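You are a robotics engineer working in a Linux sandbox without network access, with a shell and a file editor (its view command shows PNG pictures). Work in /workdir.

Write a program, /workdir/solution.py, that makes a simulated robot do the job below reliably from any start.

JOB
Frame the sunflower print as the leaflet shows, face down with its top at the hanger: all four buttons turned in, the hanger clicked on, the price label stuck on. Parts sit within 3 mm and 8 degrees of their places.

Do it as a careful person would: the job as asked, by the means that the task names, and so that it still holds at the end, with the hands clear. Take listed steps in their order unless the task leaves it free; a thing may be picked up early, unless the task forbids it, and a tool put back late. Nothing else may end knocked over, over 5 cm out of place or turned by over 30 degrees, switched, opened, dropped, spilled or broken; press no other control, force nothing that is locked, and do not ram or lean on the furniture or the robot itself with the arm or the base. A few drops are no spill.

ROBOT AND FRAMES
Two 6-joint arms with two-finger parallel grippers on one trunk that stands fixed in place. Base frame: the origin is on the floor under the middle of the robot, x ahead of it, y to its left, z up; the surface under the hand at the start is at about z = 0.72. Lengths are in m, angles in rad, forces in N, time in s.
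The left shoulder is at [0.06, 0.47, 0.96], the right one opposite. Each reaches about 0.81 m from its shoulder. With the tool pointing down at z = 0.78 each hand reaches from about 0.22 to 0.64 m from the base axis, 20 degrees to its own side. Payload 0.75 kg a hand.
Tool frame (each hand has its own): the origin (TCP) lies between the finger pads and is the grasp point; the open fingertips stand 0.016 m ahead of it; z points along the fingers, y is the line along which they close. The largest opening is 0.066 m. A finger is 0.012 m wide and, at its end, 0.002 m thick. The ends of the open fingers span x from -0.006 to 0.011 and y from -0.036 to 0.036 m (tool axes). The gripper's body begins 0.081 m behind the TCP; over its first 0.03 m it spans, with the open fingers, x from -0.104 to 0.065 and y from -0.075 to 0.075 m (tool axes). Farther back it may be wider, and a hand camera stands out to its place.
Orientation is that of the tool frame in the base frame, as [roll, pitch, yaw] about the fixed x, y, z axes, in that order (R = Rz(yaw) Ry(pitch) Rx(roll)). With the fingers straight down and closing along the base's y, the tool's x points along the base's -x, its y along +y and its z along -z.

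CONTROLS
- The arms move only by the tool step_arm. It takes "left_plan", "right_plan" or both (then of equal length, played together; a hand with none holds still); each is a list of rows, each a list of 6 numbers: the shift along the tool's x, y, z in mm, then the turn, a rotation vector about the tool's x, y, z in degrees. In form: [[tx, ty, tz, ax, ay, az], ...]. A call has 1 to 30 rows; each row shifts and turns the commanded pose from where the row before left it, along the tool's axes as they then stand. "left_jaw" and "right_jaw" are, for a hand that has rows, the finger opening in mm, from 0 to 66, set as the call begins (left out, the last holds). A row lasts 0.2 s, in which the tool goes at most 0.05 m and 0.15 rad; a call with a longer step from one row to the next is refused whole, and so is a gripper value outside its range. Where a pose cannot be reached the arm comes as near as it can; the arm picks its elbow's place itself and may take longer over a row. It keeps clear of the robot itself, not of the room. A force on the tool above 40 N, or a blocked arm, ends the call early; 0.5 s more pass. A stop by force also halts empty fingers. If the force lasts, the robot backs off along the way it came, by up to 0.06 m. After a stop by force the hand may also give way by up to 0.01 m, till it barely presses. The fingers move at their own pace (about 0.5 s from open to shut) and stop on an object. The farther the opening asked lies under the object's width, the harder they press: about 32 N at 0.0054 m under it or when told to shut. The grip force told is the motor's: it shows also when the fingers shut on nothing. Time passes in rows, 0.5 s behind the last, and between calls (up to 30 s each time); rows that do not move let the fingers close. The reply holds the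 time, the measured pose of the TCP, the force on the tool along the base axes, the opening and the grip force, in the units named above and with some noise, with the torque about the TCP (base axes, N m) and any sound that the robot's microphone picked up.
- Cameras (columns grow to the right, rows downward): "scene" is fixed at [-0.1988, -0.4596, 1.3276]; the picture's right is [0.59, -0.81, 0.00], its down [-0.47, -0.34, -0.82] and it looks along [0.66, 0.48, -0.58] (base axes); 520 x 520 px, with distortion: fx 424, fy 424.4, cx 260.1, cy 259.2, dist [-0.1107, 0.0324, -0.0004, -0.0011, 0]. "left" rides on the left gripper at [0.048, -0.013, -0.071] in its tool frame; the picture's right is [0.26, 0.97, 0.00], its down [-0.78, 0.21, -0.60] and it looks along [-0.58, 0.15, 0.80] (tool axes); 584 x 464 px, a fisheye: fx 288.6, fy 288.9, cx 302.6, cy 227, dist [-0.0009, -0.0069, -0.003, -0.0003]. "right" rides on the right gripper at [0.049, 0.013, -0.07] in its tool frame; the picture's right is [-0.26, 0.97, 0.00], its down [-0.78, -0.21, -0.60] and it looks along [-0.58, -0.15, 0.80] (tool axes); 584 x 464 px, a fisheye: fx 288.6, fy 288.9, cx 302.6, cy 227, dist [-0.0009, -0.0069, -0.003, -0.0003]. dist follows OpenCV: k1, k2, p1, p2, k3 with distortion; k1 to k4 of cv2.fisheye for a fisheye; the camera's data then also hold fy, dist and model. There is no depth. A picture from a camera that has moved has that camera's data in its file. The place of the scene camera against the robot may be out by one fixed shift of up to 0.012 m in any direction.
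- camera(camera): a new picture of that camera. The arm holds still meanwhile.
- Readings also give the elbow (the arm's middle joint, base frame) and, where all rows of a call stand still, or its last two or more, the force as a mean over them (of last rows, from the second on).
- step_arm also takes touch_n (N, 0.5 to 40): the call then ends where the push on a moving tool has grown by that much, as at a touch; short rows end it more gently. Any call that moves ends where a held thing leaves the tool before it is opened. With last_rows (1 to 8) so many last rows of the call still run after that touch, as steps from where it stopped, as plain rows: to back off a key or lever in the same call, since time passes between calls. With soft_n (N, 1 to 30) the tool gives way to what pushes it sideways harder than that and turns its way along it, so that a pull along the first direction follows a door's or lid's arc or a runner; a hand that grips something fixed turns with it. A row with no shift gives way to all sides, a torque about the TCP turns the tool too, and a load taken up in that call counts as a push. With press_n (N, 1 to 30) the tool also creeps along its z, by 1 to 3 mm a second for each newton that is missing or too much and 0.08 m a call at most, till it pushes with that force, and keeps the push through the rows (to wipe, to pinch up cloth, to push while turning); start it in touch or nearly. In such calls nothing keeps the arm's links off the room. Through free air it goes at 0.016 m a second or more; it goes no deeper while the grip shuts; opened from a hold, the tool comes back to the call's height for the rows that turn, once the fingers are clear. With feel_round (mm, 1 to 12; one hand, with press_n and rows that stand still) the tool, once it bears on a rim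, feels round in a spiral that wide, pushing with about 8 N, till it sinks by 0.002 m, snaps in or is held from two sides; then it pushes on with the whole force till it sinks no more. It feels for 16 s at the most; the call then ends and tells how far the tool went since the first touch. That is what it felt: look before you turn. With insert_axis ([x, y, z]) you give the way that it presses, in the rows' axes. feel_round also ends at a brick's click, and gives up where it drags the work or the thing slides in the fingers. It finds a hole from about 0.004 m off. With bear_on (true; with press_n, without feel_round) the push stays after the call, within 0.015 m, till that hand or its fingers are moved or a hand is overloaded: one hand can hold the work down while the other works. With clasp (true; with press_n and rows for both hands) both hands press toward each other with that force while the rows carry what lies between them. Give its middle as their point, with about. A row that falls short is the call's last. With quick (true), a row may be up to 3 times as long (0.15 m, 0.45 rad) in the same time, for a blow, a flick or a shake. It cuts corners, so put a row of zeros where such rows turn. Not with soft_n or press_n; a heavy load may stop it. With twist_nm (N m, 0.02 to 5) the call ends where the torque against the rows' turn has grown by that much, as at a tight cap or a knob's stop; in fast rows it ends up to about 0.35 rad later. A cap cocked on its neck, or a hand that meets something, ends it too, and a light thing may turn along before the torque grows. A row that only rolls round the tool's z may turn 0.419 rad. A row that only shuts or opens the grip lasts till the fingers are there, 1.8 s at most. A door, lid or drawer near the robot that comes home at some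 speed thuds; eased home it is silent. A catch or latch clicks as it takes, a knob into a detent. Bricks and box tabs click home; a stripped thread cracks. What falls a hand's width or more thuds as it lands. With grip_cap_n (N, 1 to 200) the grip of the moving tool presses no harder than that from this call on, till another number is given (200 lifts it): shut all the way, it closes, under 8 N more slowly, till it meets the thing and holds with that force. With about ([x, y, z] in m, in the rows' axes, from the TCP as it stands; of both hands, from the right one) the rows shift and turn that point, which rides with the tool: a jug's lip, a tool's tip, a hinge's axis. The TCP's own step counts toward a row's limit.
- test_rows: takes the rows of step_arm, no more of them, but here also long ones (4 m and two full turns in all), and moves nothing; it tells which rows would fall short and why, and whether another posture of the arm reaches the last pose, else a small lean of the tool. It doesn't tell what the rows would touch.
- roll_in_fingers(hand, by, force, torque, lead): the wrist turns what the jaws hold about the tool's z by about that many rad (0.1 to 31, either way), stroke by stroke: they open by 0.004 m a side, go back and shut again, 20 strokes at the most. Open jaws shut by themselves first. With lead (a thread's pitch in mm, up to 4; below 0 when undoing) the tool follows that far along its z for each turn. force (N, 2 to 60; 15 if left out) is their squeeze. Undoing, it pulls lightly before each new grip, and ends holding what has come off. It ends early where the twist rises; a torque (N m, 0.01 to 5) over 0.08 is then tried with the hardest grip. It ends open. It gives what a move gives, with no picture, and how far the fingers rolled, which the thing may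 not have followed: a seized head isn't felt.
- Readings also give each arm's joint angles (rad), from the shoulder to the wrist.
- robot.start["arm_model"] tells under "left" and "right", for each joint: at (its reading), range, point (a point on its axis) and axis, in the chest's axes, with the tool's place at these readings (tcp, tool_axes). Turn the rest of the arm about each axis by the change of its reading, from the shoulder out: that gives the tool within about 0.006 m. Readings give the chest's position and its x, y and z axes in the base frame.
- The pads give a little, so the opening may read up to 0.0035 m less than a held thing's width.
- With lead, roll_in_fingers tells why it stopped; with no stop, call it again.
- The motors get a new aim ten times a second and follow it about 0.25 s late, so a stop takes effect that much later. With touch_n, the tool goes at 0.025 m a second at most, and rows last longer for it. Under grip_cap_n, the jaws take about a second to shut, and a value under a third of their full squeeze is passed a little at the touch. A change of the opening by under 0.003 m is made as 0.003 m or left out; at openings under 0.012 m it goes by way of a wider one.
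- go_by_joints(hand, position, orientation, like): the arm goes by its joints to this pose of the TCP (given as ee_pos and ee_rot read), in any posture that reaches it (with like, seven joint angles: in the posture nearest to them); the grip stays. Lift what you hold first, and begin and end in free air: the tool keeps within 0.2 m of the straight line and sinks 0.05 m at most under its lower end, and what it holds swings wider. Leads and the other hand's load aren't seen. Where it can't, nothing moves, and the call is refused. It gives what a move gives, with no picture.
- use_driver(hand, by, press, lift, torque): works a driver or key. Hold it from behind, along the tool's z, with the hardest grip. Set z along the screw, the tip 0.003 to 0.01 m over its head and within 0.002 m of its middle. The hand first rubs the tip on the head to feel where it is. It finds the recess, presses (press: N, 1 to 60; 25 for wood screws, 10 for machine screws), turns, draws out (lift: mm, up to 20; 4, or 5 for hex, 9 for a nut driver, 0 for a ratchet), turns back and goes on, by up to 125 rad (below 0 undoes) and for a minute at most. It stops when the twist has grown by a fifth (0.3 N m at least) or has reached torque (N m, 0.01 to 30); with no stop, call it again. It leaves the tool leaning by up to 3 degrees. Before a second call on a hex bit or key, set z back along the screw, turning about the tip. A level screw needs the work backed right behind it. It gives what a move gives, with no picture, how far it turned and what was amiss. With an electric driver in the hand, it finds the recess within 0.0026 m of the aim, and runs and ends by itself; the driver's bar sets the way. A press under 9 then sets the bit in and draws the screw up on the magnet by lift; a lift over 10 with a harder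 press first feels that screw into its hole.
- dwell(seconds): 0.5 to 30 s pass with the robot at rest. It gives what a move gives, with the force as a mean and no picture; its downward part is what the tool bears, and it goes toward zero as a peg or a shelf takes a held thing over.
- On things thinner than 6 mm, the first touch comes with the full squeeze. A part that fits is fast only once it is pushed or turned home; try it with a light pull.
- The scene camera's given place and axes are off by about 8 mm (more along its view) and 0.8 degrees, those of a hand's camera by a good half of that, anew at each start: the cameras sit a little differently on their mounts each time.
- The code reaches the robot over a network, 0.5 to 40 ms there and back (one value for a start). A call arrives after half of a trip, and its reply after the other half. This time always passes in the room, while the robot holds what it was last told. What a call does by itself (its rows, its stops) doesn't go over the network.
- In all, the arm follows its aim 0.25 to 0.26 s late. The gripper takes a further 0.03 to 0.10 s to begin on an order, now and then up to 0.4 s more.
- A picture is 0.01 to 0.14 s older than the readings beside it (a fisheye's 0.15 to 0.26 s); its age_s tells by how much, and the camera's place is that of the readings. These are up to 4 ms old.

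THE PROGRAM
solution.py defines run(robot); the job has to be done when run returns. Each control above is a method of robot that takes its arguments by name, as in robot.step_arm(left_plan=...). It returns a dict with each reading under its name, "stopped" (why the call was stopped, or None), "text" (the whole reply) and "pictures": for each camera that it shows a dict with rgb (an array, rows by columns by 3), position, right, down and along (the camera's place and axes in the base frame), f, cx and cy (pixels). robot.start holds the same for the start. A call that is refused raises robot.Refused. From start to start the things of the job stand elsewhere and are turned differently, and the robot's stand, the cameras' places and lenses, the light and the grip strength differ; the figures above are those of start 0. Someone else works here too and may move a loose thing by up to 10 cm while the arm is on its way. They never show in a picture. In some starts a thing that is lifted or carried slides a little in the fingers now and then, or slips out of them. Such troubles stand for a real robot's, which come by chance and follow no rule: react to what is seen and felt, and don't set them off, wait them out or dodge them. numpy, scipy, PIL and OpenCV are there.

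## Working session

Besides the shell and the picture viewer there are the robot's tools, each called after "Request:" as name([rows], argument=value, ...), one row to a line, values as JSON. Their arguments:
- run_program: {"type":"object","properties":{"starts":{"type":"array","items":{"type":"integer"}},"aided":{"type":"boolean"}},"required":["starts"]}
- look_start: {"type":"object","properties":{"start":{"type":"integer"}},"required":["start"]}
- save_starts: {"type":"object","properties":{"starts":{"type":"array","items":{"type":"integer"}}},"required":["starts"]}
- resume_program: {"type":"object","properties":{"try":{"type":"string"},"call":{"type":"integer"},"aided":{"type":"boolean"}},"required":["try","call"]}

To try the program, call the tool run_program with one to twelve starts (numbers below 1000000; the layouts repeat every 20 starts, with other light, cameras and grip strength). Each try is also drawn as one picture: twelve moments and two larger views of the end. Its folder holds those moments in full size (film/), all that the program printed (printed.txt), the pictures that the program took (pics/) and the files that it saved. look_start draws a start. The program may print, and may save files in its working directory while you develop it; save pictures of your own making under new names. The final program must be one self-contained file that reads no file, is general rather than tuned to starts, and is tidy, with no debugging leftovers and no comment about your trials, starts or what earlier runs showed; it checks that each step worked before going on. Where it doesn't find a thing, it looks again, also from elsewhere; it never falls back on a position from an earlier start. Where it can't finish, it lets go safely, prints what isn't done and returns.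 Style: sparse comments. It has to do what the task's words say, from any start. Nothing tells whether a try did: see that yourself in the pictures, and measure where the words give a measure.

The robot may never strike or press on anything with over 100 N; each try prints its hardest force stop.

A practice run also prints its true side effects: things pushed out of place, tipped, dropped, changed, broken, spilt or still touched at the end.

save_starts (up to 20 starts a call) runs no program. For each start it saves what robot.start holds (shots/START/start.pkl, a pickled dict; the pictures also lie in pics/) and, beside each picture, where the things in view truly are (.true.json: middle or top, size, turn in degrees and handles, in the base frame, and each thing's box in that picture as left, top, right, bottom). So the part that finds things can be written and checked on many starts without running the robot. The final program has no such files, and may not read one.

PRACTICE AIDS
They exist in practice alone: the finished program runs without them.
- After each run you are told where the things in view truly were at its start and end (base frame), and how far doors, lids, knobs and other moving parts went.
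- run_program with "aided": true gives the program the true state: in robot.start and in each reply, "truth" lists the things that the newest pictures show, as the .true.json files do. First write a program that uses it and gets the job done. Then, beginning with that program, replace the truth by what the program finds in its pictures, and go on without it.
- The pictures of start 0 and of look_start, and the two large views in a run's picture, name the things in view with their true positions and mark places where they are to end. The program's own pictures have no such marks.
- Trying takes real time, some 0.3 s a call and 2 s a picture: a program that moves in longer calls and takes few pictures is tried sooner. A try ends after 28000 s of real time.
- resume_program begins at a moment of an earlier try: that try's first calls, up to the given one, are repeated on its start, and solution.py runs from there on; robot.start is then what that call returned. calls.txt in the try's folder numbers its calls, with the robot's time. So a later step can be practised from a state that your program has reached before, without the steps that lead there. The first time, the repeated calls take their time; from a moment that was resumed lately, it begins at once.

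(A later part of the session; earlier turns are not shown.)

```bash
cd /workdir && cat src/e_job.py
```

```text
# ---------------------------------------------------------------- finding things and moving the frame

FILLING, HANGING = flat(0.405, 0, -90 * DEG), flat(0.48, -0.005, -90 * DEG)
FACING = np.arange(-150, -29, 6) * DEG
LOOSE = np.repeat([0.02, 0.1], 3)
SNUG = np.repeat([5 * MM, 0.02], 3)


class Job:
    def __init__(self, robot):
        self.frame = Frame()
        self.unseen = Thing('unseen part of the table', [block(150, 900, -600, 600, 0, 165),
                                                        block(620, 900, -330, 350, 0, 275)], flat(0, 0, 0))
        self.sheets = [Sheet('glass pane', 2, (-1, 1, 0), glass_tint, laid=(-0.7, 1, 0)),
                       Sheet('window mat', 2, (-0.3, 0, 1), mat_tint, (68, 114)),
                       Print('sunflower print', 2, (-0.5, 0, 1), print_tint),
                       Sheet('backing board', 3, (0.6, -1, 0), backing_tint, laid=(0.8, -0.1, -0.7))]
        self.buttons = [Button('bottom', -10, 85.8, 180), Button('top', 41.8, -85.8, 0),
                        Button('right', 60.6, -12, 90), Button('left', -60.6, 12, -90)]
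        self.hanger, self.label, self.feeder, self.leaflet = Hanger(), Label(), Feeder(), Leaflet()
        things = [self.frame, self.unseen, self.hanger, self.feeder, self.leaflet, *self.sheets]
        things += [sheet.holder for sheet in self.sheets]
        self.left, self.right = self.arms = [Arm(robot, side, things) for side in ('left', 'right')]
        self.left.other, self.right.other = self.right, self.left

    @property
    def empty_hands(self):
        return [arm for arm in self.arms if not arm.load]


def best(options, what):
    """The option with the highest merit, which comes first in each; none will do whose merit is not above zero."""
    merit, *choice = max(options, key=lambda option: option[0])
    note('best', what, merit)
    if merit <= 0:
        raise Trouble('the %s is out of reach' % what)
    return choice


def withdraw(job):
    """Back both hands out of the work, empty ones with open fingers, and take them aside."""
    for arm in job.arms:
        if arm.pose[2, 3] < TABLE + 0.2:
            with suppress(Trouble):
                if not arm.load:
                    arm.grip(min(arm.gap + 0.015, OPEN))
                arm.line(shift(z=0.03) @ arm.pose @ shift(z=0 if arm.load else -0.02), free=False)
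    for arm in job.arms:
        with suppress(Trouble):
            arm.park()


def sight_frame(frame, view, radius, yaws):
    """Measure the frame from one view; tells whether it was seen well enough for the calibration."""
    before, fits = frame.pose, []
    score, guess = search(frame, [view], frame.centre, radius, yaws, 4 * MM)
    for half in (0, np.pi)[:1 + (np.ptp(yaws) > np.pi)]:
        frame.pose = guess @ turn(Z * half)
        fits.append((fit(frame, [view], LOOSE, (12, 8, 5, 3, 2, 1.5)), frame.pose, frame.firmness))
    share, frame.pose, frame.firmness = max(fits, key=lambda option: option[0])
    note('sight', view.arm.side, score, [round(f[0], 2) for f in fits], frame.centre)
    if score < 0.5 or share < 0.65 or not view.sees(view.project(apply(frame.pose, frame.PLATE))).any():
        frame.pose = before
    return frame.pose is not before


def learn_arm(job, arm, sightings):
    """Look at the frame from many sides, to learn the arm's errors and where its fingers are. Returns the views."""
    frame, views, good = job.frame, [], 0
    for side, rise, roll in ((140, 65, 1), (95, 55, 2.4), (90, 75, 0), (175, 55, 0.8), (150, 75, -1),
                             (120, 60, 1.5), (160, 60, 0), (110, 70, 0.5)):
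        arm.travel(arm.vantage(frame.centre, side * DEG * arm.sign, rise * DEG, 0.28, -roll * arm.sign), OPEN)
        views.append(arm.look())
        yaws = yaw_of(frame.pose) + np.arange(-8, 9, 4) * DEG if good else np.arange(0, 360, 5) * DEG
        if sight_frame(frame, views[-1], 0.06 if good else 0.2, yaws):
            sightings.append((arm, views[-1].raw, inv(views[-1].pose) @ frame.pose, frame.firmness))
            calibrate(job.arms, sightings, frame)
            good += 1
        if good == 5:
            break
    if good < 3:
        raise Trouble('the frame was not found')
    arm.outline = finger_mount(arm, views)
    if calibrate(job.arms, sightings, frame) > 9:
        raise Trouble('the frame did not keep its place while it was measured')
    return views


def look_around(arm):
    views = []
    for x, y, side, rise in ((0.5, 0.32, 175, 50), (0.55, 0.3, 140, 55), (0.34, 0.25, 170, 80)):
        arm.travel(arm.vantage(np.array([x, y * arm.sign, 0.76]), side * DEG * arm.sign, rise * DEG, 0.3), OPEN)
        views.append(arm.look())
    arm.park()
    return views


def locate(thing, views):
    score, T = search(thing, views, (0.52, 0), (0.3, 0.5), FACING, 5 * MM)
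    note('stock', thing.name, score, T[:2, 3], yaw_of(T) / DEG)
    thing.stand(T)


def survey(job):
    """Calibrate both arms and find roughly where the upright things stand."""
    views, sightings = [], []
    job.frame.pose = flat(0.43, 0, 0)
    for arm in job.arms:
        arm.forget()
        arm.sync()
    job.right.park()
    for arm in job.arms:
        views += learn_arm(job, arm, sightings) + look_around(arm)
    for view in views:
        view.place()
    for thing in (*job.sheets, job.feeder, job.leaflet):
        locate(thing, views)
    job.frame.known, job.unseen.known = True, False


def overlook(job, arm, margin=0.02):
    frame = job.frame
    arm.travel(arm.vantage(apply(frame.pose, outline(corners(151, 150, 16, 25), 0.02)[0]),
                           yaw_of(frame.pose) + (90 + 70 * arm.sign) * DEG, 68 * DEG, 0.18, margin=margin), OPEN)


def seek_frame(frame, view, radius, swing):
    yaws = yaw_of(frame.pose) + np.arange(-swing, swing + 1, 4) * DEG
    return search(frame, [view], frame.centre, radius, yaws, 3 * MM, 0.1)


def spot_frame(frame, view, radius=0.03, swing=20):
    """Measure the frame near where it was; tells whether it was seen."""
    before, fits = frame.pose, []
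    score, found = seek_frame(frame, view, radius, swing)
    for frame.pose in (before, found):
        fits.append((fit(frame, [view], SNUG, (12, 8, 5, 3, 2, 1.5)), frame.pose))
    share, frame.pose = max(fits, key=lambda option: option[0])
    note('frame', score, [round(float(f[0]), 2) for f in fits], frame.centre / MM, yaw_of(frame.pose) / DEG)
    keep(view, [frame])
    if score < 0.55 or share < 0.3:
        frame.pose = before
    return frame.pose is not before


def find_frame(job, arm):
    frame = job.frame
    for side, distance, radius, swing in ((160, 0.22, 0.05, 20), (140, 0.3, 0.14, 60), (100, 0.34, 0.2, 60)):
        edge = apply(frame.pose, outline(corners(151, 201, 16), 0.03)[0])
        arm.travel(arm.vantage(edge, side * DEG * arm.sign, 68 * DEG, distance), OPEN)
        view = arm.look()
        if spot_frame(frame, view, radius, swing):
            return view
    raise Trouble('the frame was not found')


def check_frame(job, arm):
    view = arm.look()
    if not spot_frame(job.frame, view):
        raise Trouble('the frame is no longer where it was')
    return view


def move_frame(job, goal):
    """Take the frame by a side rail and slide it to the goal."""
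    frame, options = job.frame, []
    z = max(7.5, frame.floor / MM + 0.5)
    for arm, x, y, lean, half in itertools.product(job.empty_hands, (-63.5, 63.5), (-48, 48), (0, -20, 20), (1, -1)):
        hold = facing(heading(np.pi / 2, (lean - 90) * DEG), X * half, MM * np.array([x, y, z])) @ shift(*-TIP)
        poses = [shift(z=h) @ T @ hold for T in (frame.pose, goal) for h in (0.06, 0)]
        options.append((arm.ease(poses, [frame], 0.045, margin=0.004) * (1 - abs(lean) / 100), arm, hold))
    arm, hold = best(options, frame.name)
    arm.other.park()
    arm.travel(arm.joints(shift(z=0.06) @ frame.pose @ hold), OPEN)
    check_frame(job, arm)
    for height in (0.022, 0):
        arm.line(shift(z=height) @ frame.pose @ hold, 0.008, 0.045)
        arm.settle(shift(z=height) @ frame.pose @ hold, within=MM, tries=5)
    arm.grip(0.015)
    if arm.gap > 0.018:
        arm.line(shift(z=2 * MM) @ goal @ hold, free=False)
        frame.pose = goal
    arm.grip(0.045)
    arm.line(shift(z=0.06) @ arm.pose)
    return arm


def slide(job, thing, spots, goal):
    """Slide a thing to the goal with both fingertips, set behind it or pressed on it at one of the spots.
    A spot's y points the way that the fingers push."""
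    options = []
    for arm, (spot, merit), half, lean in itertools.product(job.empty_hands, spots, (1, -1), range(0, 51, 10)):
        touch = spot @ turn(X * lean * DEG) @ facing(-Z, X * half)
        touch = touch @ shift(*-lowest(touch))
        poses = [shift(z=h) @ T @ touch for T in (thing.pose, goal) for h in (0.04, 0)]
        options.append((arm.ease(poses, [thing], 0.056, margin=-4 * MM) * merit * (1 - lean / 70), arm, touch))
    arm, touch = best(options, thing.name)
    arm.other.park()
    arm.travel(arm.joints(shift(z=0.04) @ thing.pose @ touch), OPEN)
    if thing is job.frame:
        check_frame(job, arm)
    start, down, there, away = (shift(z=h * MM) @ T @ touch for T, h in ((thing.pose, 6), (thing.pose, -7), (goal, -7), (goal, 40)))
    arm.line(start, jaw=0.056)
    arm.settle(start, within=1.5 * MM, tries=4)
    arm.through(between([start, down, there], 0.004), free=False)
    thing.pose = goal
    arm.line(away)
    return arm


def push_frame(job, goal):
    """Push the full frame, whose rails can no longer be gripped, from the side that faces away from the goal."""
    way = change(job.frame.pose, goal)
    sides = [turn(Z * k * np.pi / 2) @ shift(0, -out * MM, 16 * MM) for k, out in enumerate((109, 84, 109, 84))]
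    side = max(sides, key=lambda T: T[:3, 1] @ way[:3])
    spot = side @ shift(x=0.022 * np.clip(way[5] / (10 * DEG), -1, 1))
    return slide(job, job.frame, [(spot, 1)], goal @ shift(*7 * MM * side[:3, 1]))


def place_frame(job, goal, off, turned):
    """Bring the frame to a working place, unless it is within so many mm and degrees of it."""
    frame = job.frame
    for _ in range(6):
        way = change(frame.pose, goal)
        if length(way[:2]) < off * MM and abs(way[5]) < turned * DEG:
            return
        arm = push_frame(job, goal) if frame.filled == job.sheets else move_frame(job, goal)
        find_frame(job, arm)
        arm.park()
    raise Trouble('the frame did not come to its working place')


def dab(job, spots, jaw, forces):
    """Press on spots of the frame with both fingertips, which stand apart along its width."""
    frame, options = job.frame, []
    for arm, lean, half in itertools.product(job.arms, (0, 15, 25, 35, 45), (1, -1)):
        touch = turn(X * lean * DEG) @ facing(-Z, X * half)
        touch = touch @ shift(*-lowest(touch))
        poses = [frame.pose @ shift(*spot + Z * h) @ touch for spot in spots for h in (0.04, 0)]
        options.append((arm.ease(poses, [frame], jaw, margin=0) * (1 - lean / 50), arm, touch))
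    arm, touch = best(options, 'spot to press')
    arm.other.park()
    arm.travel(arm.joints(frame.pose @ shift(*spots[0] + Z * 0.04) @ touch), OPEN)
    check_frame(job, arm)
    for spot in spots:
        above, down = (frame.pose @ shift(*spot + Z * h) @ touch for h in (8 * MM, -1.5 * MM))
        arm.line(above, 0.006, jaw)
        arm.settle(above, within=MM, tries=4)
        arm.line(down, 0.003, free=False)
        arm.press(forces)
        note('dab', ROBOT[0].prev[arm.side + '_ft_force'], change(down, arm.pose)[:3] / MM, arm.snapped)
        arm.line(above, 0.004, free=False)
    arm.line(shift(z=0.035) @ above)
    return arm
```

```bash
cd /workdir && cat src/f_sheets.py src/g_buttons.py
```

```text
# ---------------------------------------------------------------- the four sheets

SLOPE, STEEP, CANT = 30 * DEG, 60 * DEG, 35 * DEG
BITE, CHUTE, PINCHED = 4 * MM, 44 * MM, 0.35 * MM
CARRIED = [4 * MM, 4 * MM, 1.5 * MM, 0.02, 0.015, 0.05]
HELD = [2 * MM, 2 * MM, 0.15 * MM, 0.002, 0.002, 0.03]
ASTRAY = [(0, 0, 0, 0), (0, -4, 0, 3), (0, -10, 0, 3), (0, -10, 0, 6), (0, -17, 0, 6),
          (-6, -4, -4, 3), (6, -4, 4, 3), (-12, -4, -6, 3), (12, -4, 6, 3)]
SLID = [about(60 * MM * Y, Z * angle * DEG) @ shift(y=y * MM) for angle in (0, 4, -4, 8, -8) for y in (0, -6, -12)][1:]


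def laying(frame, sheet, side=1, offset=(0, 0, 0), slope=SLOPE, roll=0.0):
    """The sheet's pose on the frame, raised about its far corner on that side from where it is to lie."""
    z = frame.floor
    corner = np.array([51 * MM * side, 76 * MM, z])
    return (shift(*offset) @ about(corner, Y * roll * side) @ about(corner, -X * slope)
            @ shift(z=z + sheet.thickness / 2) @ turn(X * np.pi))


def release(arm, frame, grip):
    """Poses of the open hand in which a sheet's near edge slides down the lower finger and off its tip.
    The finger is canted, so that the edge runs on its corner and does not catch on the pad."""
    far, lower = np.array([0, 76.3 * MM, frame.floor]), np.sign(grip[1, 2])
    tip, upper = TIP + Y * lower * CHUTE / 2, TIP - Y * lower * CHUTE / 2

    def hand(slope, pitch, cant):
        edge = far + 0.152 * heading(-np.pi / 2, slope)
        return (shift(*edge) @ turn(X * (np.pi - pitch)) @ shift(0, -76 * MM, -CHUTE / 2) @ inv(grip)
                @ about(tip, -Z * lower * cant))

    options, slopes = [], np.array([5, 25]) * DEG
    for cant, liking in ((CANT, 4 * MM), (-CANT, 0)):
        least = np.interp((frame.TOP + 5) * MM, [apply(hand(slope, STEEP, cant), tip)[2] for slope in slopes], slopes)
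        way = [hand(*step) for step in np.linspace((SLOPE - CHUTE / 0.3, SLOPE, 0), (least, STEEP, cant), 14)]
        way = [frame.pose @ T for T in way + [shift(y=-0.024) @ way[-1]]]
        headroom = apply(hand(0, STEEP, cant), upper)[2]
        options.append((passable([arm.joints(T) for T in way]) + headroom + liking, way))
    return best(options, 'frame')[0]


def find_sheet(job, sheet):
    sheet.stand(sheet.holder.pose)
    for rise, distance, lost in ((40, 0.2, False), (50, 0.28, False), (60, 0.36, False), (50, 0.28, True)):
        if lost:
            locate(sheet, look_around(job.left) + look_around(job.right))
        arm = job.left if sheet.centre[1] > 0 else job.right
        arm.other.park()
        rim = apply(sheet.pose, outline(corners(*sheet.SIZE, 0), 0.03)[0])
        arm.travel(arm.vantage(rim, yaw_of(sheet.pose) - np.pi / 2, rise * DEG, distance), OPEN)
        view = arm.look()
        before, fits = sheet.holder.pose, []
        for guess in (before, search(sheet, [view], sheet.centre, 0.12, FACING, 4 * MM, 0.7)[1]):
            sheet.stand(guess)
            share = fit(sheet, [view], [0.02, 0.004, 0.02, 0.02, 0.15, 0.02], (12, 8, 5, 3, 2), [sheet.holder])
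            fits.append((share, sheet.pose))
        share, sheet.pose = max(fits, key=lambda option: option[0])
        note('find', sheet.name, [round(f[0], 2) for f in fits], sheet.centre, yaw_of(sheet.pose) / DEG)
        tr(sheet.name)
        keep(view, [sheet])
        if share > 0.7:
            sheet.holder.pose = flat(*apply(sheet.pose, -82 * MM * Y)[:2], yaw_of(sheet.pose))
            return
        sheet.stand(before)
    raise Trouble('the %s was not found' % sheet.name)


def drawn_near(sheet, tip, drag=0.0):
    """The sheet's pose with its holder tipped and slid toward the robot."""
    return sheet.pose @ shift(z=drag * MM) @ about(MM * np.array([0, -82, 34]), X * tip * DEG)


def plan_grasp(job, sheet):
    """An arm and its way to the sheet's top edge. A sheet too far off is tipped into reach and stood up nearer,
    since it would jam in a tilted holder."""
    leans = [(tip, lean) for tip in range(0, 37, 3) for lean in range(0, 2 * tip + 1, 3)]
    options = [(0,)]
    for arm, skew, half in itertools.product(job.arms, (0, 15, -15), (1, -1)):
        hold = shift(y=76 * MM - BITE) @ turn(Z * skew * DEG) @ facing(-Y, Z * half) @ shift(-TIP[0])

        def reached(poses):
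            return all(leeway(arm.joints(T)) > 0.02 for T in poses)

        def tipping(tip, lean):
            arc = [drawn_near(sheet, tip * s) @ about(76 * MM * Y, X * lean * DEG * (1 - s)) @ hold
                   for s in np.linspace(0, 1, tip // 2 + 1)]
            return [arc[0] @ shift(z=-0.05)] + arc

        def lifting(tip, drag):
            return [drawn_near(sheet, min(tip, 3), drag) @ shift(y=h) @ hold for h in (0, 0.035)]

        tip, lean = next((option for option in leans if reached(tipping(*option))), (None, None))
        drag = next((drag for drag in range(0, 150, 6) if tip is not None and reached(lifting(tip, drag))), None)
        if drag is None:
            continue
        draw = [drawn_near(sheet, *step) @ hold for step in np.linspace((tip, 0), (min(tip, 3), drag), 1 + drag // 5)]
        way = tipping(tip, lean), draw[1:], lifting(tip, drag)[1]
        lay = [job.frame.pose @ laying(job.frame, sheet, offset=Z * h) @ hold for h in (0.03, 0)]
        ease = min(arm.ease([*way[0][:2], draw[0], draw[-1], way[2]], [sheet], 0.04),
                   arm.ease(lay + release(arm, job.frame, inv(hold))[::7], [job.frame, sheet], 0.02, margin=0))
        if ease > 0:
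            note('option', arm.side, skew, half, tip, lean, drag, ease)
            options.append((100 + 10 * ease - tip - drag / 4 - abs(skew) / 2, arm, hold, way, drag * MM))
    return best(options, sheet.name)


def take_sheet(job, sheet):
    holder = sheet.holder
    find_sheet(job, sheet)
    arm, hold, ((above, *arc), draw, lifted), drag = plan_grasp(job, sheet)
    arm.travel(arm.joints(above), 0.04, 0.012)
    arm.settle(above, within=1.5 * MM)
    arm.line(arc[0])
    if len(arc) > 1:
        arm.through(arc[:1] * 2 + arc, 0.016)
    arm.settle(arc[-1], within=1.5 * MM, tries=4)
    arm.grip(0)
    note('gap', arm.gap / MM, change(arc[-1], arm.pose) / MM)
    if not PINCHED < arm.gap < 5 * MM:
        raise Trouble('the fingers missed the %s' % sheet.name)
    if draw:
        arm.through(draw, free=False)
    holder.home, holder.pose = holder.pose if holder.home is None else holder.home, holder.pose @ shift(y=-drag)
    arm.line(lifted, 0.005, free=False)
    trh(sheet)
    if arm.gap < PINCHED or length(change(lifted, arm.pose)[:3]) > 0.015:
        raise Trouble('the %s did not come out of its holder' % sheet.name)
    arm.load, sheet.arm, sheet.known = (sheet, inv(hold)), arm, False


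def watch(job, arm, spread, slips=SLID, least=0.4):
    """Measure the frame and the held thing with both cameras, allowing for these slips of it in the fingers."""
    frame, (thing, grip) = job.frame, arm.load
    own, other = arm.look(), arm.other.look()
    before, eye, fits = frame.pose, other.pose, []
    guesses = [(before, slip) for slip in (np.eye(4), *slips)] + [(seek_frame(frame, own, 0.11, 20)[1], np.eye(4))]
    for frame.pose, slip in guesses:
        other.pose, thing.pose = eye, arm.pose @ grip @ slip
        fits.append((fit_together([frame, thing], [SNUG, spread], own, other), frame.pose, other.pose, thing.pose))
    shares, frame.pose, other.pose, thing.pose = likeliest(fits)
    note('watch', np.array(shares).round(2), (change(grip, inv(arm.pose) @ thing.pose) / MM).round(1),
         'at', (apply(inv(frame.pose), thing.centre) / MM).round(1), 'frame', (frame.centre / MM).round(1), yaw_of(frame.pose) / DEG)
    trl(thing.name)
    keep(own, [frame, thing])
    keep(other, [frame, thing])
    if shares[0] < 0.55:
        frame.pose = before
        raise Trouble('the frame is no longer where it was')
    if shares[1] < least:
        arm.load = arm.load if arm.gap > PINCHED else None
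        raise Trouble('the %s is not seen in the hand' % thing.name)
    arm.load = (thing, inv(arm.pose) @ thing.pose)


def enter(job, arm, side):
    """Lower one far corner into the rebate, push it into the frame's corner, and bring the other one down."""
    frame, (sheet, _) = job.frame, arm.load
    depth = frame.TOP - frame.floor / MM
    sunk, roll = depth - 7, 0.11

    def hand(x, y, z, tilt=roll):
        return frame.pose @ laying(frame, sheet, side, MM * np.array([x * side, y, z]), roll=tilt) @ inv(arm.load[1])

    corner = MM * np.array([51 * side, -76, 0])
    for height, within in ((depth + 3, 1.2), (max(sunk, 0) + 0.5, 0.8)):
        goal = hand(-4, -6, height)
        arm.line(goal, 0.004)
        arm.settle(goal, apply(arm.load[1], corner), within * MM)
        watch(job, arm, HELD)
    way = [hand(*step) for step in np.linspace((-4, -6, sunk, roll), (2, 1, sunk, roll), 6)[1:]]
    way += [hand(*step) for step in np.linspace((2, 1, sunk, roll), (4, 2, sunk, 0), 7)[1:]]
    way += [hand(*step) for step in np.linspace((4, 2, sunk, 0), (3.5, 3.5, min(sunk / 2, 0), 0), 3)[1:]]
    arm.through(way, free=False)
    watch(job, arm, HELD)
    edge = apply(inv(frame.pose) @ sheet.pose, corners(*sheet.SIZE, sheet.thickness / 2 / MM)[:2])
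    note('entered', ((edge - Z * frame.floor) / MM).round(1).tolist())
    return edge[:, 2].max() < frame.floor + max(2.5, depth - 4) * MM


def bring_sheet(job, sheet):
    """Take the sheet and set its far edge into the rebate."""
    frame = job.frame
    place_frame(job, FILLING, 16, 10)
    if not (sheet.arm and sheet.arm.load):
        take_sheet(job, sheet)
    arm = sheet.arm
    arm.travel(arm.joints(frame.pose @ laying(frame, sheet, offset=Z * 0.035) @ inv(arm.load[1])))
    overlook(job, arm.other, 0.03)
    watch(job, arm, CARRIED)
    side = 1 if frame.centre[1] > 0 else -1
    for side in (side, side, -side):
        try:
            if enter(job, arm, side):
                return
            note('NOT ENTERED')
        except Trouble:
            if arm.load:
                raise
            return withdraw(job)


def let_down(job, arm):
    frame, (sheet, grip) = job.frame, arm.load
    *way, out = release(arm, frame, grip)
    arm.load, sheet.contrast = None, sheet.laid
    arm.grip(CHUTE)
    arm.through(way, free=False)
    arm.line(out, 0.0015)
    arm.line(out @ shift(z=-0.06), jaw=OPEN)


def seated(job, sheet):
    """Measure the sheet on the frame with both cameras; tells whether it lies flat in the rebate."""
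    frame, arm, fits = job.frame, sheet.arm, []
    rim = apply(frame.pose, outline(corners(120, 170, 16), 0.03)[0])
    arm.travel(arm.vantage(rim, yaw_of(frame.pose) + (-90 - 35 * arm.sign) * DEG, 48 * DEG, 0.2), OPEN)
    overlook(job, arm.other)
    own, other = arm.look(), arm.other.look()
    seat, spread = laying(frame, sheet, slope=0), np.repeat([5 * MM, 0.04], 3)
    spot_frame(frame, own)
    fit_together([frame], [SNUG], own, other)
    for x, y, yaw, slope in ASTRAY:
        sheet.pose = frame.pose @ flat(x * MM, y * MM, yaw * DEG, 0) @ laying(frame, sheet, slope=slope * DEG)
        fits.append((fit(sheet, [own, other], spread, (10, 6, 4, 3, 2), [frame]), sheet.pose))
    sheet.pose = likeliest(fits)[1]
    shares = fit_together([frame, sheet], [SNUG, spread], own, other, (4, 3, 2, 1.5))
    miss = apply(inv(frame.pose) @ sheet.pose, corners(*sheet.SIZE, 0)) - apply(seat, corners(*sheet.SIZE, 0))
    note('inspect', np.round(shares, 2), np.round([f[0] for f in fits], 2), 'xy', (miss.mean(0)[:2] / MM).round(1), 'z', (miss[:, 2] / MM).round(1), 'frame', (frame.centre / MM).round(1))
    keep(own, [frame, sheet])
    keep(other, [frame, sheet])
    trl(sheet.name)
    if min(shares) < 0.5:
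        raise Trouble('the %s does not lie on the frame' % sheet.name)
    return miss[:, 2].max() < 0.65 * (frame.TOP * MM - frame.floor)


def coax(job, sheet, outward, height):
    """Slide both fingertips over a rail, pushing the sheet's edge off it."""
    frame, arm, options = job.frame, sheet.arm, []
    wall = np.abs(outward[:2]) @ frame.REBATE / 2 * MM
    rim = apply(inv(frame.pose) @ sheet.pose, corners(*sheet.SIZE, 0))
    edge = max(rim @ outward)
    backed = rim[rim @ outward < 0, 2].max() < frame.TOP * MM + sheet.thickness / 2 - MM
    jaw = OPEN if outward[0] else 0.046
    for half, lean in itertools.product((1, -1), (0, 10, 20, 30)):
        touch = turn(np.cross(Z, outward) * -lean * DEG) @ facing(-Z, np.cross(Z, outward) * half)
        touch = touch @ shift(*-TIP + X * 5.5 * MM * np.sign(touch[:3, 0] @ outward))
        stop = wall - (4 if backed else 1) * MM + sheet.thickness * np.tan((lean + 10) * DEG)
        steps = (edge + 5 * MM, 0.035), (edge + 5 * MM, height + MM), (stop, height), (wall + 5 * MM, 0.035)
        poses = [frame.pose @ shift(*outward * far + Z * (frame.TOP * MM + up)) @ touch for far, up in steps]
        options.append((arm.ease(poses, [frame], jaw, margin=0) * (1 - lean / 35), poses))
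    above, start, end, away = best(options, sheet.name)[0]
    arm.other.park()
    arm.travel(arm.joints(above), jaw, 0.01)
    arm.line(start, 0.006)
    arm.settle(start, within=0.7 * MM)
    arm.line(end, 0.002, free=False)
    note('coax', outward, edge / MM, backed, apply(inv(frame.pose) @ arm.pose, TIP) / MM, apply(inv(frame.pose) @ end, TIP) / MM)
    arm.line(away)


def seat_sheet(job, sheet):
    """Let the sheet down and coax it until it lies flat."""
    frame, heights = job.frame, [0, -1, 0.5, -2, 0, -1, 1]
    sides, urge = np.array([X, -X, Y, -Y]), np.array([3.0, 3.0, 1.0, 1.0])
    if sheet.arm.load:
        checkpoint(job, 'entered%d' % len(frame.filled))
        let_down(job, sheet.arm)
    while not seated(job, sheet):
        if not heights:
            raise Trouble('the %s did not sink into the frame' % sheet.name)
        rim = apply(inv(frame.pose) @ sheet.pose, corners(*sheet.SIZE, 0))
        over = (rim @ sides.T).max(0) - np.repeat(frame.REBATE, 2) / 2 * MM
        raised = (rim[:, 2] - rim[:, 2].mean()) @ (rim @ sides.T > 0)
        k = ((over + 0.3 * raised) * urge).argmax()
        urge[k] /= 2
        coax(job, sheet, sides[k], heights.pop(0) * MM)
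    frame.filled.append(sheet)


def put_back(job, sheet):
    """Slide a holder that was drawn near back toward its place."""
    holder, arm = sheet.holder, sheet.arm
    if length(holder.centre - holder.home[:3, 3]) < 0.028:
        return
    for _ in range(3):
        arm.other.park()
        top = apply(holder.pose, corners(124, 68, 22))
        arm.travel(arm.vantage(top, yaw_of(holder.pose) - np.pi / 2, 60 * DEG, 0.22), OPEN)
        yaws = yaw_of(holder.pose) + np.arange(-24, 25, 1.5) * DEG
        view = arm.look()
        score, found = search(holder, [view], holder.centre, 0.035, yaws, 1.5 * MM)
        way = change(found, holder.home)
        note('holder', score, found[:2, 3], yaw_of(found) / DEG, 'way', way[:2] / MM, way[5] / DEG)
        trh(sheet)
        keep(view, [])
        if score < 0.3:
            raise Trouble('the %s was not found' % holder.name)
        holder.pose = found
        if length(way[:2]) < 0.036 and abs(way[5]) < 20 * DEG:
            return
        spots = [(shift(0, y * MM, z * MM), merit) for y, z, merit in ((-42, 19, 1), (16, 22, 0.6), (-18, 22, 0.4))]
        slide(job, holder, spots, holder.home @ shift(y=-0.014))
    raise Trouble('the %s did not slide back' % holder.name)


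# ---------------------------------------------------------------- the buttons

TURNED, ENOUGH = 94 * DEG, 86 * DEG
AJAR, BEARING = 19 * MM, 9 * MM


def button_angle(frame, button, view):
    """Measure the button; tells how far it is turned in."""
    seat, angles = frame.pose @ button.seat, np.arange(-21, 112, 3) * DEG
    tab = MM * np.array([(x, y, 1.5) for x in (8, 11, 14, 17) for y in (-2.5, 0, 2.5)]
                        + [(x, 0, z) for x in (9, 12, 15) for z in (5, 9)])
    uv = view.project(np.array([apply(seat @ turn(Z * angle), tab) for angle in angles]))
    score = (sample(brass(view.colours()), uv) * view.sees(uv)).mean(1)
    button.pose = seat @ turn(Z * np.average(angles, weights=np.maximum(score - 0.7 * score.max(), 0) + 1e-9))
    share = fit(button, [view], [2 * MM, 2 * MM, 0.3 * MM, 0.002, 0.002, 0.2], (8, 5, 3, 2, 2))
    note('button', button.name, score.max(), share, yaw_of(inv(seat) @ button.pose) / DEG, 'true', ROBOT[0].truth.get(button.name.replace('button', 'turn button'), {}).get('now'))
    if score.max() < 0.4 or share < 0.5:
        raise Trouble('the %s is not seen' % button.name)
    return yaw_of(inv(seat) @ button.pose)


def turn_button(job, button):
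    """Pinch the button's fin and turn it about its rivet, bearing down so that the frame stays."""
    frame, options = job.frame, []

    def look_from(angle):
        arm.travel(arm.joints(shift(z=0.04) @ frame.pose @ button.seat @ turn(Z * angle) @ hold), OPEN)
        return button_angle(frame, button, check_frame(job, arm))

    place_frame(job, FILLING, 45, 35)
    for arm, half, lean in itertools.product(job.arms, (1, -1), (0, 15, -15, 25, -25, 35, -35)):
        hold = shift((12 - lean / 15) * MM, 0, 3.5 * MM) @ turn(Y * lean * DEG) @ facing(-Z, Y * half)
        hold = hold @ shift(*-TIP) @ shift(z=-5 * MM * abs(np.sin(lean * DEG)))
        arc = [frame.pose @ button.seat @ turn(Z * angle) @ hold for angle in np.linspace(0, TURNED, 5)]
        poses = [shift(z=0.04) @ arc[0], *arc, shift(z=0.04) @ arc[-1]]
        options.append((arm.ease(poses, [frame], AJAR, margin=0) * (1 - abs(lean) / 55), arm, hold))
    arm, hold = best(options, button.name)
    arm.other.park()
    angle = look_from(0)
    for more in (0, 3 * DEG, 6 * DEG, 9 * DEG):
        if angle > ENOUGH:
            break
        for height in (0.012, 0):
            arm.line(shift(z=height) @ button.pose @ hold, 0.005, AJAR)
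            arm.settle(shift(z=height) @ button.pose @ hold, within=MM, tries=5)
        arm.grip(0)
        note('fin', arm.gap / MM)
        if arm.gap < 0.01:
            steps = np.linspace(0, TURNED + more - angle, 4 + int((TURNED - angle) / (6 * DEG)))
            arm.through([button.pose @ flat(0, 0, step, -BEARING) @ hold for step in (0, 0, *steps)], free=False)
        else:
            hold = shift(z=2 * MM) @ hold
        arm.grip(max(AJAR, arm.gap + 4 * MM))
        arm.line(shift(z=0.04) @ arm.pose)
        angle = look_from(np.pi / 2)
    arm.park()
    if angle <= ENOUGH:
        raise Trouble('the %s did not turn in' % button.name)
```

```bash
cd /workdir && cat src/h_hanger.py src/i_label.py src/z_run.py
```

```text
# ---------------------------------------------------------------- the hanger

SEAT = shift(0, -91.6 * MM, 16.2 * MM) @ turn(Z * np.pi)
LYING = [5 * MM, 3 * MM, 5 * MM, 0.02, 0.3, 0.02]
GRIPPED = [0.7 * MM, 1.5 * MM, 1.5 * MM, 0.03, 0.02, 0.02]
ALL_ROUND = np.arange(0, 360, 10) * DEG


def pinch(lean, half, y, z):
    """The hand's pose on the hanger, closing along its plate and leaning from its z toward its y."""
    return facing(-heading(np.pi / 2, (90 - lean) * DEG), X * half, MM * np.array([0, y, z])) @ shift(*-TIP)


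SLANTED = pinch(48, -1, 1.3, 10.2)
TIPPED = [about(-5 * MM * Y, -X * angle * DEG) for angle in (10, 20)] + [about(9 * MM * Z, X * angle * DEG) for angle in (10, -10)]


def spot_hanger(hanger, view, centre, radius):
    score, T = search(hanger, [view], centre, radius, ALL_ROUND, 1.5 * MM)
    fits = []
    for half in (0, np.pi):
        hanger.pose = T @ about(-5 * MM * Y, Z * half) @ hanger.ON_SIDE
        fits.append((fit(hanger, [view], LYING, (10, 6, 4, 3, 2, 1.5)), hanger.pose))
    share, T = max(fits, key=lambda option: option[0])
    hanger.pose = flat(*T[:2, 3], yaw_of(T), T[2, 3] - 5 * MM) @ hanger.ON_SIDE
    note('hanger', score, [round(float(f[0]), 2) for f in fits], apply(hanger.pose, 2.5 * MM * Z), yaw_of(hanger.pose) / DEG)
    keep(view, [hanger])
    tr('picture hanger')
    hanger.known = score > 0.4 and share > 0.55
    return hanger.known


def glints(frame, view):
    """Places on the table with a patch of brass colour, the largest first."""
    xs, ys = np.arange(0.18, 0.65, 2 * MM), np.arange(-0.3, 0.5, 2 * MM)
    plane = np.stack(np.broadcast_arrays(xs[:, None], ys, TABLE + 5 * MM), -1)
    tint = sample(brass(view.colours()) * view.free, view.project(plane))
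    tint *= length(plane - view.pose[:3, 3]) < 0.42
    tint *= outside(block(-76, 76, -101, 101, -50, 50), apply(inv(frame.pose), plane)) > 4 * MM
    mass = cv2.GaussianBlur(tint.astype(np.float32), (0, 0), 4)
    peaks = (mass == cv2.dilate(mass, np.ones((21, 21)))) & (mass > 0.06)
    note('glints', (plane[peaks][:, :2] / MM).round().tolist(), mass[peaks].round(2))
    keep(view, [])
    return plane[peaks][np.argsort(-mass[peaks])][:3]


def find_hanger(job, arm):
    hanger = job.hanger
    hanger.known = False
    for spot in ((0.34, 0.22), (0.34, 0.35), (0.45, 0.2), (0.3, 0.05)):
        arm.travel(arm.vantage(np.r_[spot, TABLE] + corners(160, 220, 0), np.pi, 65 * DEG, 0.24), OPEN)
        for place in glints(job.frame, arm.look()):
            arm.travel(arm.vantage(place + corners(50, 50, 0), np.pi, 65 * DEG, 0.15), OPEN)
            if spot_hanger(hanger, arm.look(), place, 0.03):
                return
    raise Trouble('the hanger was not found')


def pinch_ease(job, arm, T, hold, jaw):
    """How comfortably the hanger is reached where it lies; the fingers may come close to what is around it."""
    down = shift(z=TABLE + 5 * MM - T[2, 3]) @ T @ hold
    return arm.ease([shift(z=0.03) @ down, down], [job.hanger], jaw, margin=-4 * MM)


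def take_hanger(job, arm, hold, jaw):
    hanger = job.hanger
    arm.travel(arm.joints(shift(z=0.03) @ hanger.pose @ hold), OPEN, 0.012)
    if not spot_hanger(hanger, arm.look(), hanger.centre, 0.012):
        raise Trouble('the hanger is no longer where it was')
    goal = hanger.pose @ hold
    for height in (0.012, 0):
        arm.line(shift(z=height) @ goal, 0.005, jaw)
        arm.settle(shift(z=height) @ goal, within=0.7 * MM)
    arm.grip(0)
    note('gap', arm.gap / MM)
    if abs(arm.gap - (jaw - 0.016)) > 3 * MM:
        raise Trouble('the fingers missed the hanger')
    arm.load, arm.source, hanger.known = (hanger, inv(arm.pose) @ hanger.pose), goal, False
    arm.line(shift(z=0.04) @ goal, 0.008, free=False)


def turn_hanger(job, arm):
    """Lay the hanger where it can be taken at a slant."""
    hanger, options = job.hanger, []
    for x, y, yaw, half in itertools.product((0.39, 0.41), (0.15, 0.17), (-90, -75), (1, -1)):
        goal, hold = flat(x, y + job.frame.centre[1], yaw * DEG) @ hanger.ON_SIDE, pinch(90, half, -2.5, 0.75)
        eases = [pinch_ease(job, arm, T, hold, 0.055) for T in (hanger.pose, goal)]
        options.append((min(*eases, pinch_ease(job, arm, goal, SLANTED, 0.037)), goal, hold))
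    goal, hold = best(options, hanger.name)
    take_hanger(job, arm, hold, 0.055)
    down, arm.load = goal @ inv(arm.load[1]), None
    arm.travel(arm.joints(shift(z=0.04) @ down))
    arm.line(shift(z=MM) @ down, 0.006, free=False)
    hanger.stand(goal)
    arm.grip(0.055)
    arm.line(shift(z=0.03) @ down)
    arm.grip(OPEN)
    if not spot_hanger(hanger, arm.look(), hanger.centre, 0.02):
        raise Trouble('the hanger did not come to lie as it should')


def beside_seat(job, arm):
    seat = apply(job.frame.pose @ SEAT, corners(50, 20, 5))
    arm.travel(arm.vantage(seat, yaw_of(job.frame.pose) + 20 * DEG, 35 * DEG, 0.16), OPEN)


def hanger_height(job, arm):
    """How far the hanger stands above its seat, as both cameras see it."""
    frame, hanger = job.frame, job.hanger
    hanger.pose = frame.pose @ SEAT @ shift(z=1.5 * MM)
    own, other = arm.look(), arm.other.look()
    shares = fit_together([frame, hanger], [SNUG, np.repeat([3 * MM, 0.1], 3)], own, other)
    note('placed', np.round(shares, 2), (change(frame.pose @ SEAT, hanger.pose) / MM).round(1))
    trl('picture hanger')
    keep(own, [frame, hanger])
    keep(other, [frame, hanger])
    if min(shares) < 0.4:
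        raise Trouble('the hanger is not on its plate')
    return change(frame.pose @ SEAT, hanger.pose)[2]


def insert_hanger(job, arm):
    """Set the pegs into the holes of the frame's plate and let go."""
    frame, hanger = job.frame, job.hanger

    def hand(height):
        return frame.pose @ SEAT @ shift(z=height * MM) @ inv(arm.load[1])

    def lower(height, tries):
        arm.settle(hand(height), apply(arm.load[1], -6 * MM * Z), tries=tries)

    def measure():
        watch(job, arm, GRIPPED, TIPPED, 0.7)

    arm.snapped = arm.other.snapped = False
    arm.travel(arm.joints(hand(30)), margin=0.012)
    check_frame(job, arm)
    beside_seat(job, arm.other)
    measure()
    for _ in range(8):
        floor = arm.floor.copy()
        arm.line(hand(12), 0.004)
        for height in (12, 8):
            lower(height, 10)
            measure()
        for height in (5, 2):
            lower(height, 5)
        measure()
        arm.floor = floor
        note('to seat', (change(frame.pose @ SEAT, hanger.pose) / MM).round(1))
        if change(frame.pose @ SEAT, hanger.pose)[2] < 4.3 * MM:
            break
    else:
        raise Trouble('the pegs did not find their holes')
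    arm.load = None
    arm.grip(0.05)
    arm.line(shift(z=0.035) @ arm.pose, 0.006)
    arm.grip(OPEN)
    if hanger_height(job, arm) > 4.3 * MM:
        raise Trouble('the pegs are not in their holes')


def set_hanger(job):
    hanger, arm = job.hanger, job.left
    place_frame(job, HANGING, 18, 20)
    if not arm.load:
        find_hanger(job, arm)
        if pinch_ease(job, arm, hanger.pose, SLANTED, 0.037) < 0.1:
            turn_hanger(job, arm)
        take_hanger(job, arm, SLANTED, 0.037)
        checkpoint(job, 'hanger_taken')
    insert_hanger(job, arm)


def click_hanger(job):
    dab(job, [apply(SEAT, 11 * MM * Z)], 0.012, range(10, 46, 5)).park()
    trl('picture hanger')
    if not job.left.snapped:
        raise Trouble('the hanger did not click')


# ---------------------------------------------------------------- the label

LAYING, DROOP = 45 * DEG, 6 * DEG
NEAR_ENOUGH = MM * np.linspace(1.8, 2.6, 5)
DANGLING = [4 * MM, 4 * MM, MM, 0.04, 0.015, 0.1]


def spot_label(job, view, radius):
    label, feeder = job.label, job.feeder
    score, T = search(feeder, [view], feeder.centre, radius, FACING, 3 * MM, 0.5)
    label.pose, label.held = T @ label.ON_FEEDER, False
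    share = fit(label, [view], [0.01, 0.01, 0.003, 0.01, 0.01, 0.1], (10, 6, 4, 3, 2))
    note('label', score, share, label.centre, yaw_of(label.pose) / DEG)
    keep(view, [label])
    tr('price label')
    if score < 0.5 or share < 0.7:
        return False
    label.pose = flat(*label.centre[:2], yaw_of(label.pose), label.centre[2])
    feeder.stand(flat(*(label.pose @ inv(label.ON_FEEDER))[:2, 3], yaw_of(label.pose)))
    return True


def find_label(job, arm):
    before = job.feeder.pose
    for side, distance, lost in ((-130, 0.16, False), (-170, 0.24, False), (-100, 0.3, False), (-130, 0.2, True)):
        with suppress(Trouble):
            if lost:
                locate(job.feeder, look_around(arm))
            edge = apply(job.feeder.pose @ Label.ON_FEEDER, corners(60, 85, 0))
            arm.travel(arm.vantage(edge, side * DEG, 65 * DEG, distance), OPEN)
            if spot_label(job, arm.look(), 0.12):
                return
    job.feeder.pose = before
    raise Trouble('the label was not found')


def scooping(label, slope, y, z, gap=OPEN):
    """The hand with its lower fingertip so many mm beyond and above the end of the flat tab."""
    tip = label.pose @ shift(0, y * MM, z * MM) @ shift(*-label.HEAD)
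    return tip @ turn(-X * slope) @ shift(z=gap / 2) @ facing(Y, -Z) @ shift(*-TIP)


def scoop_way(label, slope, nearer=0.0):
    """The lower finger meets the tab's end while it rises, since a push along the label would tear it loose."""
    depth = min(14, OPEN / MM * np.cos(slope) - 2.5)
    first = nearer + depth / np.tan(slope) - 0.4 * (depth - 1) * (1 / np.tan(slope) + 0.17)
    level = first + 0.17 * (depth - 1)
    places = [(-3.5, 22), (-3.5, -3), (first, -depth), (level, -1), (level + 1.3, 5), (level + 4, 9.5), (level + 9, 12),
              (21 - 15 * np.cos(slope), 15 * np.sin(slope))]
    return [scooping(label, slope, *place) for place in places]


def overhangs(label, view):
    """Whether the table shows beside the tab."""
    beside = view.project(apply(label.pose, MM * np.array([(x, -30, 0) for x in (-40, -32, 32, 40)])))
    note('beside', sample(view.colours()[2], beside))
    return sample(view.colours()[2], beside).min() < -0.25


def tab_raised(label, view):
    before = label.pose
    share = fit(label, [view], [2 * MM, 2 * MM, MM, 0.01, 0.01, 0.02], (6, 4, 3, 2))
    note('flat', share, change(before, label.pose) / MM)
    keep(view, [label])
    tr('price label')
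    label.pose = before
    return share < 0.88


def take_label(job, arm):
    """Scoop the overhanging tab upright with the lower finger, pinch it and peel the label off."""
    label, slopes = job.label, np.arange(64, 81, 2) * DEG
    slope = next((slope for slope in slopes if arm.ease(scoop_way(label, slope), [job.feeder], OPEN, -3 * MM) > 0), slopes[-1])
    note('scoop', slope / DEG)
    for nearer in (0, 1.5, 3):
        arm.travel(arm.joints(scoop_way(label, slope)[0]), OPEN, 0.008)
        view = arm.look()
        if not spot_label(job, view, 0.015):
            raise Trouble('the label is no longer where it was')
        if not overhangs(label, view):
            raise Trouble('the label does not stand out from its feeder')
        _, beside, start, *rise = scoop_way(label, slope, nearer)
        arm.through(between([arm.pose, beside, start], 0.005))
        arm.settle(start, TIP + Y * OPEN / 2, MM)
        arm.through(between([start, *rise], 0.002), free=False)
        if tab_raised(label, arm.look()):
            break
    else:
        raise Trouble('the tab of the label did not rise')
    gaps = np.linspace(OPEN, 0, 7)
    for jaw, gap in zip(gaps, gaps[1:]):
        hold = scooping(label, slope, 24 - 15 * np.cos(slope), 15 * np.sin(slope), gap)
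        arm.line(hold, jaw=jaw, free=False)
    arm.grip(0)
    arm.load, arm.source, label.held = (label, inv(hold) @ label.pose @ label.tab(slope + DROOP)), hold, True
    arm.line(label.pose @ shift(0, 0.025, 0.075) @ inv(label.pose) @ hold, 0.005, free=False)
    note('label gap', arm.gap / MM)
    tr('price label')


def label_miss(job, arm):
    """How far the label lies from its place on the backing: along x and y, and turned."""
    frame, label, fits = job.frame, job.label, []
    view = check_frame(job, arm)
    for x, y in itertools.product((0, -6, 6), range(-18, 19, 6)):
        label.pose = frame.pose @ shift(x * MM, y * MM, frame.floor + 0.3 * MM)
        fits.append((fit(label, [view], [5 * MM, 5 * MM, 0.3 * MM, 0.01, 0.01, 0.1], (12, 8, 5, 3, 2)), label.pose))
    share, label.pose = max(fits, key=lambda option: option[0])
    miss = change(frame.pose, label.pose)
    note('label miss', share, miss[:2] / MM, miss[5] / DEG)
    keep(view, [frame, label])
    trl()
    if share < 0.6:
        raise Trouble('the label does not lie on the backing')
    return miss[[0, 1, 5]]


def peel_back(job, arm, way):
    """Lift the label again by its tab, while the other hand leaves its post to hold the frame down."""
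    other, post = arm.other, arm.other.q
    touch = turn(Z * 13 * DEG) @ turn(-Y * 45 * DEG) @ facing(-Z, -X)
    above, down = (job.frame.pose @ shift(-0.052, 0.04, z) @ touch @ shift(*-lowest(touch)) for z in (0.045, 0.006))
    other.travel(other.joints(above), 0, 0.005)
    other.line(down, 0.005, free=False)
    arm.through(way, free=False)
    other.line(above)
    other.travel(post, OPEN, 0.005)
    check_frame(job, other)


def lay_label(job, arm):
    """Set the label's far edge down, roll the rest down behind it and draw the finger out.
    While its tab is still held, a label that lies amiss is peeled up and laid again."""
    frame, label, other = job.frame, job.label, arm.other
    aim, across = MM * np.array([-1.3, -0.4, 0]), np.eye(4)

    def hand(height, raised=LAYING + DROOP):
        return (across @ frame.pose @ flat(*aim, frame.floor + height * MM) @ about(label.HEAD, -X * raised)
                @ label.tab(LAYING + DROOP - raised) @ inv(arm.load[1]))

    arm.travel(arm.joints(hand(25)))
    above = apply(frame.pose, corners(104, 70, 16, 45))
    other.travel(other.vantage(above, yaw_of(frame.pose) + 130 * DEG, 85 * DEG, 0.16), OPEN)
    watch(job, arm, DANGLING, [shift(y=y * MM) for y in (6, -6, 12, -12)])
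    own = frame.pose
    check_frame(job, other)
    across = own @ inv(frame.pose)
    for enough in NEAR_ENOUGH:
        way = [hand(height) for height in (10, 8, 6, 4, 2, 0)]
        way += [hand(*step) for step in np.linspace((-2, LAYING + DROOP), (2, 0), 14)]
        arm.line(way[0], 0.004)
        arm.through(way, free=False)
        miss = label_miss(job, other)
        if length(miss[:2]) < enough and abs(miss[2]) < 5 * DEG:
            break
        peel_back(job, arm, way[::-1] + [hand(15), hand(20), hand(25)])
        aim -= miss * (1 if length(miss[:2]) > 4 * MM else 0.6)
    else:
        raise Trouble('the label did not come to lie in its place')
    arm.load, label.held = None, False
    arm.grip(0.012)
    out = frame.pose @ shift(y=-0.02) @ inv(frame.pose) @ way[-1]
    arm.line(out, 0.003)
    arm.line(shift(z=0.05) @ out)


def set_label(job):
    arm = job.right
    place_frame(job, HANGING, 40, 25)
    if not arm.load:
        arm.other.park()
        find_label(job, arm)
        take_label(job, arm)
        checkpoint(job, 'label_taken')
    lay_label(job, arm)


def press_label(job):
    arm = dab(job, [np.array([0, y * MM, job.frame.floor]) for y in np.linspace(31.25, -31.25, 6)], 0.026, [10])
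    overlook(job, arm)
    miss = label_miss(job, arm)
    arm.park()
    if length(miss[:2]) > 3 * MM or abs(miss[2]) > 8 * DEG:
        raise Trouble('the label is stuck on %.0f mm and %.0f degrees off' % (length(miss[:2]) / MM, abs(miss[2]) / DEG))


# ---------------------------------------------------------------- the whole job

def attempt(job, step, *things):
    """Do a step. If it goes wrong, draw back, look where the frame is now, and do it again."""
    for tries_left in (3, 2, 1, 0):
        try:
            return step(job, *things)
        except (Trouble, ValueError, IndexError, np.linalg.LinAlgError) as trouble:
            note('TROUBLE', step.__name__, trouble, '' if isinstance(trouble, Trouble) else traceback.format_exc())
            if not tries_left:
                raise Trouble(trouble) from trouble
            print('Trying again, since %s.' % trouble)
        withdraw(job)
        if job.frame.known:
            with suppress(Trouble):
                find_frame(job, job.empty_hands[0])
            withdraw(job)


def look_over(job):
    """Look at the finished frame with each camera, and see to any button that does not show as turned in."""
    frame, hanger, doubtful, hung = job.frame, job.hanger, list(job.buttons), False
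    for arm in job.arms:
        view = find_frame(job, arm)
        arm.park()
        hanger.pose = frame.pose @ SEAT
        hung |= fit(hanger, [view], np.repeat([MM, 0.02], 3)) > 0.3
        note('hung', hung, fit(hanger, [view], np.repeat([MM, 0.02], 3)))
        for button in doubtful[:]:
            with suppress(Trouble):
                if button_angle(frame, button, view) > ENOUGH - 2 * DEG:
                    doubtful.remove(button)
    for button in doubtful:
        turn_button(job, button)
    if not hung:
        raise Trouble('the hanger is not seen on the frame')


def let_go(job):
    """Lower whatever is held until it rests, open the fingers and take the hands aside."""
    for arm in job.arms:
        if arm.load:
            with suppress(Trouble):
                thing, grip = arm.load
                if thing in job.sheets:
                    arm.travel(arm.joints(job.frame.pose @ laying(job.frame, thing, offset=Z * 0.035) @ inv(grip)))
                    arm.line(shift(z=-0.032) @ arm.pose, free=False)
                    let_down(job, arm)
                else:
                    arm.travel(arm.joints(shift(z=0.03) @ arm.source))
                    arm.line(arm.source, free=False)
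            arm.load = None
    withdraw(job)


def agenda(job):
    """The steps in their order: what each is part of, what does it, and what that is given."""
    steps = [('finding the parts', survey), ('squaring the frame', place_frame, FILLING, 12, 5)]
    for sheet in job.sheets:
        laid = 'laying in the ' + sheet.name
        steps += [(laid, bring_sheet, sheet), (laid, seat_sheet, sheet), ('tidying up', put_back, sheet)]
    steps += [('turning in the ' + button.name, turn_button, button) for button in job.buttons]
    steps += [('clicking on the hanger', step) for step in (set_hanger, click_hanger)]
    steps += [('sticking on the label', step) for step in (set_label, press_label)]
    return steps + [('the last check', look_over)]


def run(robot):
    job = Job(robot)
    steps = agenda(job)
    for k, (_, step, *things) in enumerate(steps):
        try:
            attempt(job, step, *things)
            checkpoint(job, 'step%d' % k)
        except Trouble as trouble:
            if step is put_back:
                print('Going on, though %s.' % trouble)
                withdraw(job)
                continue
            let_go(job)
            print('Stopped, since %s. Not done: %s.' % (trouble, ', '.join(dict.fromkeys(s[0] for s in steps[k:]))))
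            return
    print('The print is framed.')
```

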